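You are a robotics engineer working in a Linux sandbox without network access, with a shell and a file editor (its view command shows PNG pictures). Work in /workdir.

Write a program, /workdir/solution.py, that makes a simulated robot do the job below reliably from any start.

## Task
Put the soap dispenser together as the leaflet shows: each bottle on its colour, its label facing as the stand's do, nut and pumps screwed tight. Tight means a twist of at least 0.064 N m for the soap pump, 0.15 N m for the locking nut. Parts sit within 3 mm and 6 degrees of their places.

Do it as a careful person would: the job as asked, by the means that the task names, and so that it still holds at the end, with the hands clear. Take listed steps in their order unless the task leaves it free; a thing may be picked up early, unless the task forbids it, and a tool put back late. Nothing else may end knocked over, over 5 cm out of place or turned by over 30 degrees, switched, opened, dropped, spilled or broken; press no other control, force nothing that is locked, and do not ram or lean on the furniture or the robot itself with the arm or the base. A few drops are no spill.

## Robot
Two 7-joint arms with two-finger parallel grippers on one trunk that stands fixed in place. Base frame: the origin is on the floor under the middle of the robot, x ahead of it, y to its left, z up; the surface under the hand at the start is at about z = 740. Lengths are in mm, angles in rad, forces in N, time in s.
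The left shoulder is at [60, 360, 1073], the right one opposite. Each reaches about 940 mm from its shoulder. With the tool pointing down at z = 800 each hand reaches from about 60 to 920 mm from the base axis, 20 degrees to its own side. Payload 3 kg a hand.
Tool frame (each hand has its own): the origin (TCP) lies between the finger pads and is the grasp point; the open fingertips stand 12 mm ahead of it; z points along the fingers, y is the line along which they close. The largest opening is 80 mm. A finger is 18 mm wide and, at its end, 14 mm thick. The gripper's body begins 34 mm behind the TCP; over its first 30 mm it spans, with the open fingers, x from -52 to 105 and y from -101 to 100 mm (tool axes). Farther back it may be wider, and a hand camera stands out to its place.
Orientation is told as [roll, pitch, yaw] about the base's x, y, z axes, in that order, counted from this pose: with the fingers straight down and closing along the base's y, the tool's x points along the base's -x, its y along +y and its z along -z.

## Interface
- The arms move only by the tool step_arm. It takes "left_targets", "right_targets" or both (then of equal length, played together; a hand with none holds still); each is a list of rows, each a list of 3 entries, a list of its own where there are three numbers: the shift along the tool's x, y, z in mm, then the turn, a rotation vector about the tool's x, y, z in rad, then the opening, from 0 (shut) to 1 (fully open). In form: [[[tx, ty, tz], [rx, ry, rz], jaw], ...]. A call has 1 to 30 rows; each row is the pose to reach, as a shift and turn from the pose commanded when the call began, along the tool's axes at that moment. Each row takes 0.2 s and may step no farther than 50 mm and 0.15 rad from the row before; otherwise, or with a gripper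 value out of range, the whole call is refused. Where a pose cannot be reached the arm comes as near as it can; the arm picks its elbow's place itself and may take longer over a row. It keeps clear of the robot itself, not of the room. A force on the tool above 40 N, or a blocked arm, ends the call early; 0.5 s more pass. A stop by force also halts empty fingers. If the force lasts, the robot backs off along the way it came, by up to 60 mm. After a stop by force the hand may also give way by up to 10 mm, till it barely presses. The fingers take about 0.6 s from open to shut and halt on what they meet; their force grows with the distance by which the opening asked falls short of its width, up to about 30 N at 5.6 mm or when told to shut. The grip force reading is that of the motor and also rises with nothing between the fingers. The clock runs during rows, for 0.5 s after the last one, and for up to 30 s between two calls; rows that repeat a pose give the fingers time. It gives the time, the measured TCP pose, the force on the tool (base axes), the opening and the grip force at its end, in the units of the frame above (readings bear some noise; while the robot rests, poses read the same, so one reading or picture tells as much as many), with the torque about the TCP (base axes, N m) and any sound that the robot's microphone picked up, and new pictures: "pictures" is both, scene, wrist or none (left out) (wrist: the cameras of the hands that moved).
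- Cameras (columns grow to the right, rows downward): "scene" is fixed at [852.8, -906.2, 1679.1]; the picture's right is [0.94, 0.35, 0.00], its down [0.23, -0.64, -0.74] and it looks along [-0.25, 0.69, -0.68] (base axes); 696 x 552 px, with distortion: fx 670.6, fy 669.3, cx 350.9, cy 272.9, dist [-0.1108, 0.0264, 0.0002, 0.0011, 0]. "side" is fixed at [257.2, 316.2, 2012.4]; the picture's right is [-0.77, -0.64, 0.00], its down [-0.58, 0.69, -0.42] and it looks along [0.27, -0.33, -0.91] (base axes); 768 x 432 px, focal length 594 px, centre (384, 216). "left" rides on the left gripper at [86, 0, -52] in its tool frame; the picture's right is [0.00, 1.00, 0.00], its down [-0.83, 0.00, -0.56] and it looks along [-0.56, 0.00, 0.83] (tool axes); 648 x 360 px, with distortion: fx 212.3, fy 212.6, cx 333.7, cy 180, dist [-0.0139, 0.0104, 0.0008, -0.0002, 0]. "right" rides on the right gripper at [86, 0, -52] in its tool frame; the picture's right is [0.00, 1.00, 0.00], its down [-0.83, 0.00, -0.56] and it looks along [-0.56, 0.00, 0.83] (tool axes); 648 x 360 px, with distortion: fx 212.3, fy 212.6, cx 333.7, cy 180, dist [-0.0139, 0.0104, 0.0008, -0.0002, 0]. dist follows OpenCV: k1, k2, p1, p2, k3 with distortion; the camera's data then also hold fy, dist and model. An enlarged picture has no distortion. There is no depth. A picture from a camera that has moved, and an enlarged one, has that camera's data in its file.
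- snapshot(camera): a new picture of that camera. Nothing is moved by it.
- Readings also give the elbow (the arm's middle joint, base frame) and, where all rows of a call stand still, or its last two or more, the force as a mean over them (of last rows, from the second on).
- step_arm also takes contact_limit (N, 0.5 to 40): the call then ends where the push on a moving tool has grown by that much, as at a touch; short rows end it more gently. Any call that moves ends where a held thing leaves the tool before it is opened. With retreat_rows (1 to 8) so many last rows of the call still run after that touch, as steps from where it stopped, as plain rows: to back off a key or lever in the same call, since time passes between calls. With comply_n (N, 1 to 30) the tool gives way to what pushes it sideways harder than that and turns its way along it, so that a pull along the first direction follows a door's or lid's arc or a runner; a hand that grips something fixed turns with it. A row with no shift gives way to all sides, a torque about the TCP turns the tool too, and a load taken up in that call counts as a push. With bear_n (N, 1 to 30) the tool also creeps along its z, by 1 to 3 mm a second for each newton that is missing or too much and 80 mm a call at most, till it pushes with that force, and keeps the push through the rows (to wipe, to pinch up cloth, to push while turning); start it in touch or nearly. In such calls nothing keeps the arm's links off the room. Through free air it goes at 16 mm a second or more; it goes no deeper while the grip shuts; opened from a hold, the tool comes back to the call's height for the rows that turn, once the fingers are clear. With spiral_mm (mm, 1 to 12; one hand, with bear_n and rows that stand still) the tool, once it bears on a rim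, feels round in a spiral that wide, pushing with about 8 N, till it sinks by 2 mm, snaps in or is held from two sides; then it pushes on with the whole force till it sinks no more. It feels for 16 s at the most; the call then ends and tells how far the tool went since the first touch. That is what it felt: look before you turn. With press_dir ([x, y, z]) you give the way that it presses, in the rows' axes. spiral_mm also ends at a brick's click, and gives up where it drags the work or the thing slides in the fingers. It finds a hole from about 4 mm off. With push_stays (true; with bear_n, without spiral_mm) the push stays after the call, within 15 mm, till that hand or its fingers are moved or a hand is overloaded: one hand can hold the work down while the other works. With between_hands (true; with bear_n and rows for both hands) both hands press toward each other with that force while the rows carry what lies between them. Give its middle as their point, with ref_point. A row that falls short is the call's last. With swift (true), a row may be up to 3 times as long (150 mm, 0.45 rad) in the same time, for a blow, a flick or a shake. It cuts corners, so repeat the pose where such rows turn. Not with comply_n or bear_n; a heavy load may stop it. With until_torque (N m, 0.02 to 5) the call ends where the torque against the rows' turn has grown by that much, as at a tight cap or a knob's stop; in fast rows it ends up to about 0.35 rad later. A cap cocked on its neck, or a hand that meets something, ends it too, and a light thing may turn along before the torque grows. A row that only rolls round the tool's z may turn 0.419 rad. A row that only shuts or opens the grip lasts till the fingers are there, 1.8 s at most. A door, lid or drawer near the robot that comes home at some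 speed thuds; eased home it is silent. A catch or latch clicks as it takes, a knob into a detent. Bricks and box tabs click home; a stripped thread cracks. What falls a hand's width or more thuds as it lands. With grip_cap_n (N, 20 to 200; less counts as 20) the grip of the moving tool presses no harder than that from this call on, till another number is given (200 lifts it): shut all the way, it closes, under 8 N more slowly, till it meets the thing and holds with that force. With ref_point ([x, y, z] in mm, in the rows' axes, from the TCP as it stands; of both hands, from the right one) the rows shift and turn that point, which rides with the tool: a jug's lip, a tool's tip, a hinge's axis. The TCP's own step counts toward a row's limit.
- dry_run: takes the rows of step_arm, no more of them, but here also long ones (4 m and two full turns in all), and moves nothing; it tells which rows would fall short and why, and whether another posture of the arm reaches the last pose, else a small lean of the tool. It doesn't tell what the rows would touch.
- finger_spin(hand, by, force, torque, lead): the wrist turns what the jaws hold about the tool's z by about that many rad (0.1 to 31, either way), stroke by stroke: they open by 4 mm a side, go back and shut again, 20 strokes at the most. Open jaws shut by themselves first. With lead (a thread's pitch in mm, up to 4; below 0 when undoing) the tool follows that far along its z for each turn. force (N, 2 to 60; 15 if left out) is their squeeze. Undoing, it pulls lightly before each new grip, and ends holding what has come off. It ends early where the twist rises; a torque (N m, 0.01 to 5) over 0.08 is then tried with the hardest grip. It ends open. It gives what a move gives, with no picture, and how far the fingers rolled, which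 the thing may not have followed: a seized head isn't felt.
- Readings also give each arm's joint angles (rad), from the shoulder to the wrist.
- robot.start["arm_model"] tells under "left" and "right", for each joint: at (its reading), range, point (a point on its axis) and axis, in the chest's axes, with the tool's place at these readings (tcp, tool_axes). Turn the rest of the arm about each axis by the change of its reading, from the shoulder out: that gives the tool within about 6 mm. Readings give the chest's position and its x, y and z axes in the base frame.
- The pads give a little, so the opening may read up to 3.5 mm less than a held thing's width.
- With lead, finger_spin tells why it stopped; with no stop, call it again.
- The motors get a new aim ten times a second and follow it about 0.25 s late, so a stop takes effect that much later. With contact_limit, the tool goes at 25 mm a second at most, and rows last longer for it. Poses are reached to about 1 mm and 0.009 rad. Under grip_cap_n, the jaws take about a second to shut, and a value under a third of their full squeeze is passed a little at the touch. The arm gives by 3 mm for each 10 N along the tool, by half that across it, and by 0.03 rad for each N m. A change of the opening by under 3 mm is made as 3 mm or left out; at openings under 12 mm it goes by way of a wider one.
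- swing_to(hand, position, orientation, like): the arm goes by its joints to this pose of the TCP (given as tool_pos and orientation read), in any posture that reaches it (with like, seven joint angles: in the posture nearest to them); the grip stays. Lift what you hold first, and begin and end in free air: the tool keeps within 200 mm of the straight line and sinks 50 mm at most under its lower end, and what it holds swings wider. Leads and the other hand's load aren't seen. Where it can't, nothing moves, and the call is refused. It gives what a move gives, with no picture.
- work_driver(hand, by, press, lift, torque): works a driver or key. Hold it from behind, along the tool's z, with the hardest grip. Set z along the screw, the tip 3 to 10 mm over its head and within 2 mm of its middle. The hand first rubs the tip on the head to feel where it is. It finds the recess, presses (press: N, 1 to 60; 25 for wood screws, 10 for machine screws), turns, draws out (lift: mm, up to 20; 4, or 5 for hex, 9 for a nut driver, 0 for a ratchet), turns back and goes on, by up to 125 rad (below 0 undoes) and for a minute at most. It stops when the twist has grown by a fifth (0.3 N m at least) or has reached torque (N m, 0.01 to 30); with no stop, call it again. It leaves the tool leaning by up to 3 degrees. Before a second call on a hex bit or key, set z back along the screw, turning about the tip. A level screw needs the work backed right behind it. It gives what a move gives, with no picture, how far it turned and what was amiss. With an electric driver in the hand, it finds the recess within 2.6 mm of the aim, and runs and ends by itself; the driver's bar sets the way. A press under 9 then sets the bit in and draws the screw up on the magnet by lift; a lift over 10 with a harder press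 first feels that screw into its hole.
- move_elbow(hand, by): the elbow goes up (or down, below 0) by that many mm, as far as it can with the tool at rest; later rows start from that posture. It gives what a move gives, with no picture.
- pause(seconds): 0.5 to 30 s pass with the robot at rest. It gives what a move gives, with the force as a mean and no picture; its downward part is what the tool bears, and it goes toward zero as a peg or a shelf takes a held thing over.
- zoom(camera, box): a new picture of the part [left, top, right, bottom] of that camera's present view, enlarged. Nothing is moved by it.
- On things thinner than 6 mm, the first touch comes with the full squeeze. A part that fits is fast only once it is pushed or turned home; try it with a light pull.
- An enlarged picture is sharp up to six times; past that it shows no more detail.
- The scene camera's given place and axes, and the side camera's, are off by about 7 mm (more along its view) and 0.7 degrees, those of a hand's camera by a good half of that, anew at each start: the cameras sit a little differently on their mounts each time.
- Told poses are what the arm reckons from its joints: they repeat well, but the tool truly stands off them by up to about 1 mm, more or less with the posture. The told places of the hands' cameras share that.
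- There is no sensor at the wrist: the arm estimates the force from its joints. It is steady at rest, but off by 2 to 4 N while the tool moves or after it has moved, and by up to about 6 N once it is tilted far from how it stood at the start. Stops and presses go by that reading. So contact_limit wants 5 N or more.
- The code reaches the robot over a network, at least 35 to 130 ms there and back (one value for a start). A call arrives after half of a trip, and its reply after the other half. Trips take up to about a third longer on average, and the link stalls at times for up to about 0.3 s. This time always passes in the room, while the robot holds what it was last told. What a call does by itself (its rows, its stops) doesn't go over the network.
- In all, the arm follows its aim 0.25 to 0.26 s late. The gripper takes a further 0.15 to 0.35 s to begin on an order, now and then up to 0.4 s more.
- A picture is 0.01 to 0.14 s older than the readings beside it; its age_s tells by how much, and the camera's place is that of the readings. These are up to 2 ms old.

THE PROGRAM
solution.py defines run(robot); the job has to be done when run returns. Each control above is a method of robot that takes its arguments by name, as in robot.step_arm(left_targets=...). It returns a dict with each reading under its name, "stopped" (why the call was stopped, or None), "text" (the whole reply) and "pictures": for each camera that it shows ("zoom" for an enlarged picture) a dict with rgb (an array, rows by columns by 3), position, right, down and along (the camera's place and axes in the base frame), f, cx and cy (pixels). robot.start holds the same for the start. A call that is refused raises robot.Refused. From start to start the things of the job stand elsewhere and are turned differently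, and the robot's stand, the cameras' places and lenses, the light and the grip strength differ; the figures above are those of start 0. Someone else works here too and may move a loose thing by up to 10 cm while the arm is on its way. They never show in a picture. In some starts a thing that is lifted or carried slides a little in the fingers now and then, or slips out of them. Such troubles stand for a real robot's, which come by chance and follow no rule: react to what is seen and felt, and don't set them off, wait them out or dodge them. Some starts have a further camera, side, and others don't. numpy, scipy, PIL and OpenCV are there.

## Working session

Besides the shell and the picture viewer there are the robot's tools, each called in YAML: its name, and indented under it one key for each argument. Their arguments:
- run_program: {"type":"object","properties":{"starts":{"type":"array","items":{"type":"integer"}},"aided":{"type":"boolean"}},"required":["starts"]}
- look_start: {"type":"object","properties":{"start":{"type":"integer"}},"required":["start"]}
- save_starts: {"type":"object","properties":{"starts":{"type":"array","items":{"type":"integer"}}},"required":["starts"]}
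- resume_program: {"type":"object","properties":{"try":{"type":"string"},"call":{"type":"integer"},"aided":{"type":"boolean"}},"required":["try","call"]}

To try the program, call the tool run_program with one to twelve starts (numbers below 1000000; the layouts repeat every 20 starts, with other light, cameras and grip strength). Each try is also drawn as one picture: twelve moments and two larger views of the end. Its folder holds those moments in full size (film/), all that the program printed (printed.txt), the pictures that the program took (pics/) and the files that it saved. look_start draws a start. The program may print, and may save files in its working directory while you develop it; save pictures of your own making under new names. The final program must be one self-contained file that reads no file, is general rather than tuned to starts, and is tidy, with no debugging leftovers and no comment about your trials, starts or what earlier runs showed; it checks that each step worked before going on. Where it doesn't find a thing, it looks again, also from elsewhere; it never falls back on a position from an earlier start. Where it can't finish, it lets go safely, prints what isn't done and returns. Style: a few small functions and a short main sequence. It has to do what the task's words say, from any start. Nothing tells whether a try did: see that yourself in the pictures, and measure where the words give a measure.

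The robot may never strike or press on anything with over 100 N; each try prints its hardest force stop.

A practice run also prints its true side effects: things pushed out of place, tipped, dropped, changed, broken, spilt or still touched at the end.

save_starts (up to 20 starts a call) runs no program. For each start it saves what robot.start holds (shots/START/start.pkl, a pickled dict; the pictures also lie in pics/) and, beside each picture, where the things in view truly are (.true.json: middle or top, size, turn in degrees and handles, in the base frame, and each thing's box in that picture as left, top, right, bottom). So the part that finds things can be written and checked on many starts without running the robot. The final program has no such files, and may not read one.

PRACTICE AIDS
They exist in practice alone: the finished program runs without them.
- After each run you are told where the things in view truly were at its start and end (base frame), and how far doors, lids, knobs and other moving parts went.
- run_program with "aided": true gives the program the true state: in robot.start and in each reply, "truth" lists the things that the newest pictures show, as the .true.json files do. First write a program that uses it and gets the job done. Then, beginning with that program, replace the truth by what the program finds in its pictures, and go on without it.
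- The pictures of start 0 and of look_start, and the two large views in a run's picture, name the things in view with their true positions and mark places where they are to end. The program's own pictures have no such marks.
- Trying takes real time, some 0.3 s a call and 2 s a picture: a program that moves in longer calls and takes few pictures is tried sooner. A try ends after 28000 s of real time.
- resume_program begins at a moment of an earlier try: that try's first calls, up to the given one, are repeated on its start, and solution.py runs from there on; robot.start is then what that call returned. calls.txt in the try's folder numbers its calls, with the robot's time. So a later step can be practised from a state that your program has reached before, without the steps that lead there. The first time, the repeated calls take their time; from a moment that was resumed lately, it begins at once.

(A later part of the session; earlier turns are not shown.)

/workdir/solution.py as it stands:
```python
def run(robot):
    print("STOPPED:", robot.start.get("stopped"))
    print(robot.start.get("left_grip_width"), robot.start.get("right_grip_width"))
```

```bash
cd /workdir && cp bak/final_053.py solution.py && cmp solution.py runs/054_start173/solution.py && python3 -c "import solution; print(solution.run)" && grep -n -E "open\(|imwrite|pickle|truth|np\.load|np\.save" solution.py; grep -n -E "^import|^from|print\(" solution.py; wc -l solution.py
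```

```text
<function run at 0x7fcb1fa5a520>
2:from contextlib import suppress
3:from dataclasses import dataclass, field, replace
4:from functools import cached_property
5:from itertools import permutations
6:from typing import Callable
8:import cv2
9:import numpy as np
10:from scipy.spatial.transform import Rotation
1698:        print("The dispenser is assembled.")
1700:        print(f"Stopped {mishap}. Not fitted: {', '.join(part.name for part in bench.loose)}.")
1703 solution.py
```

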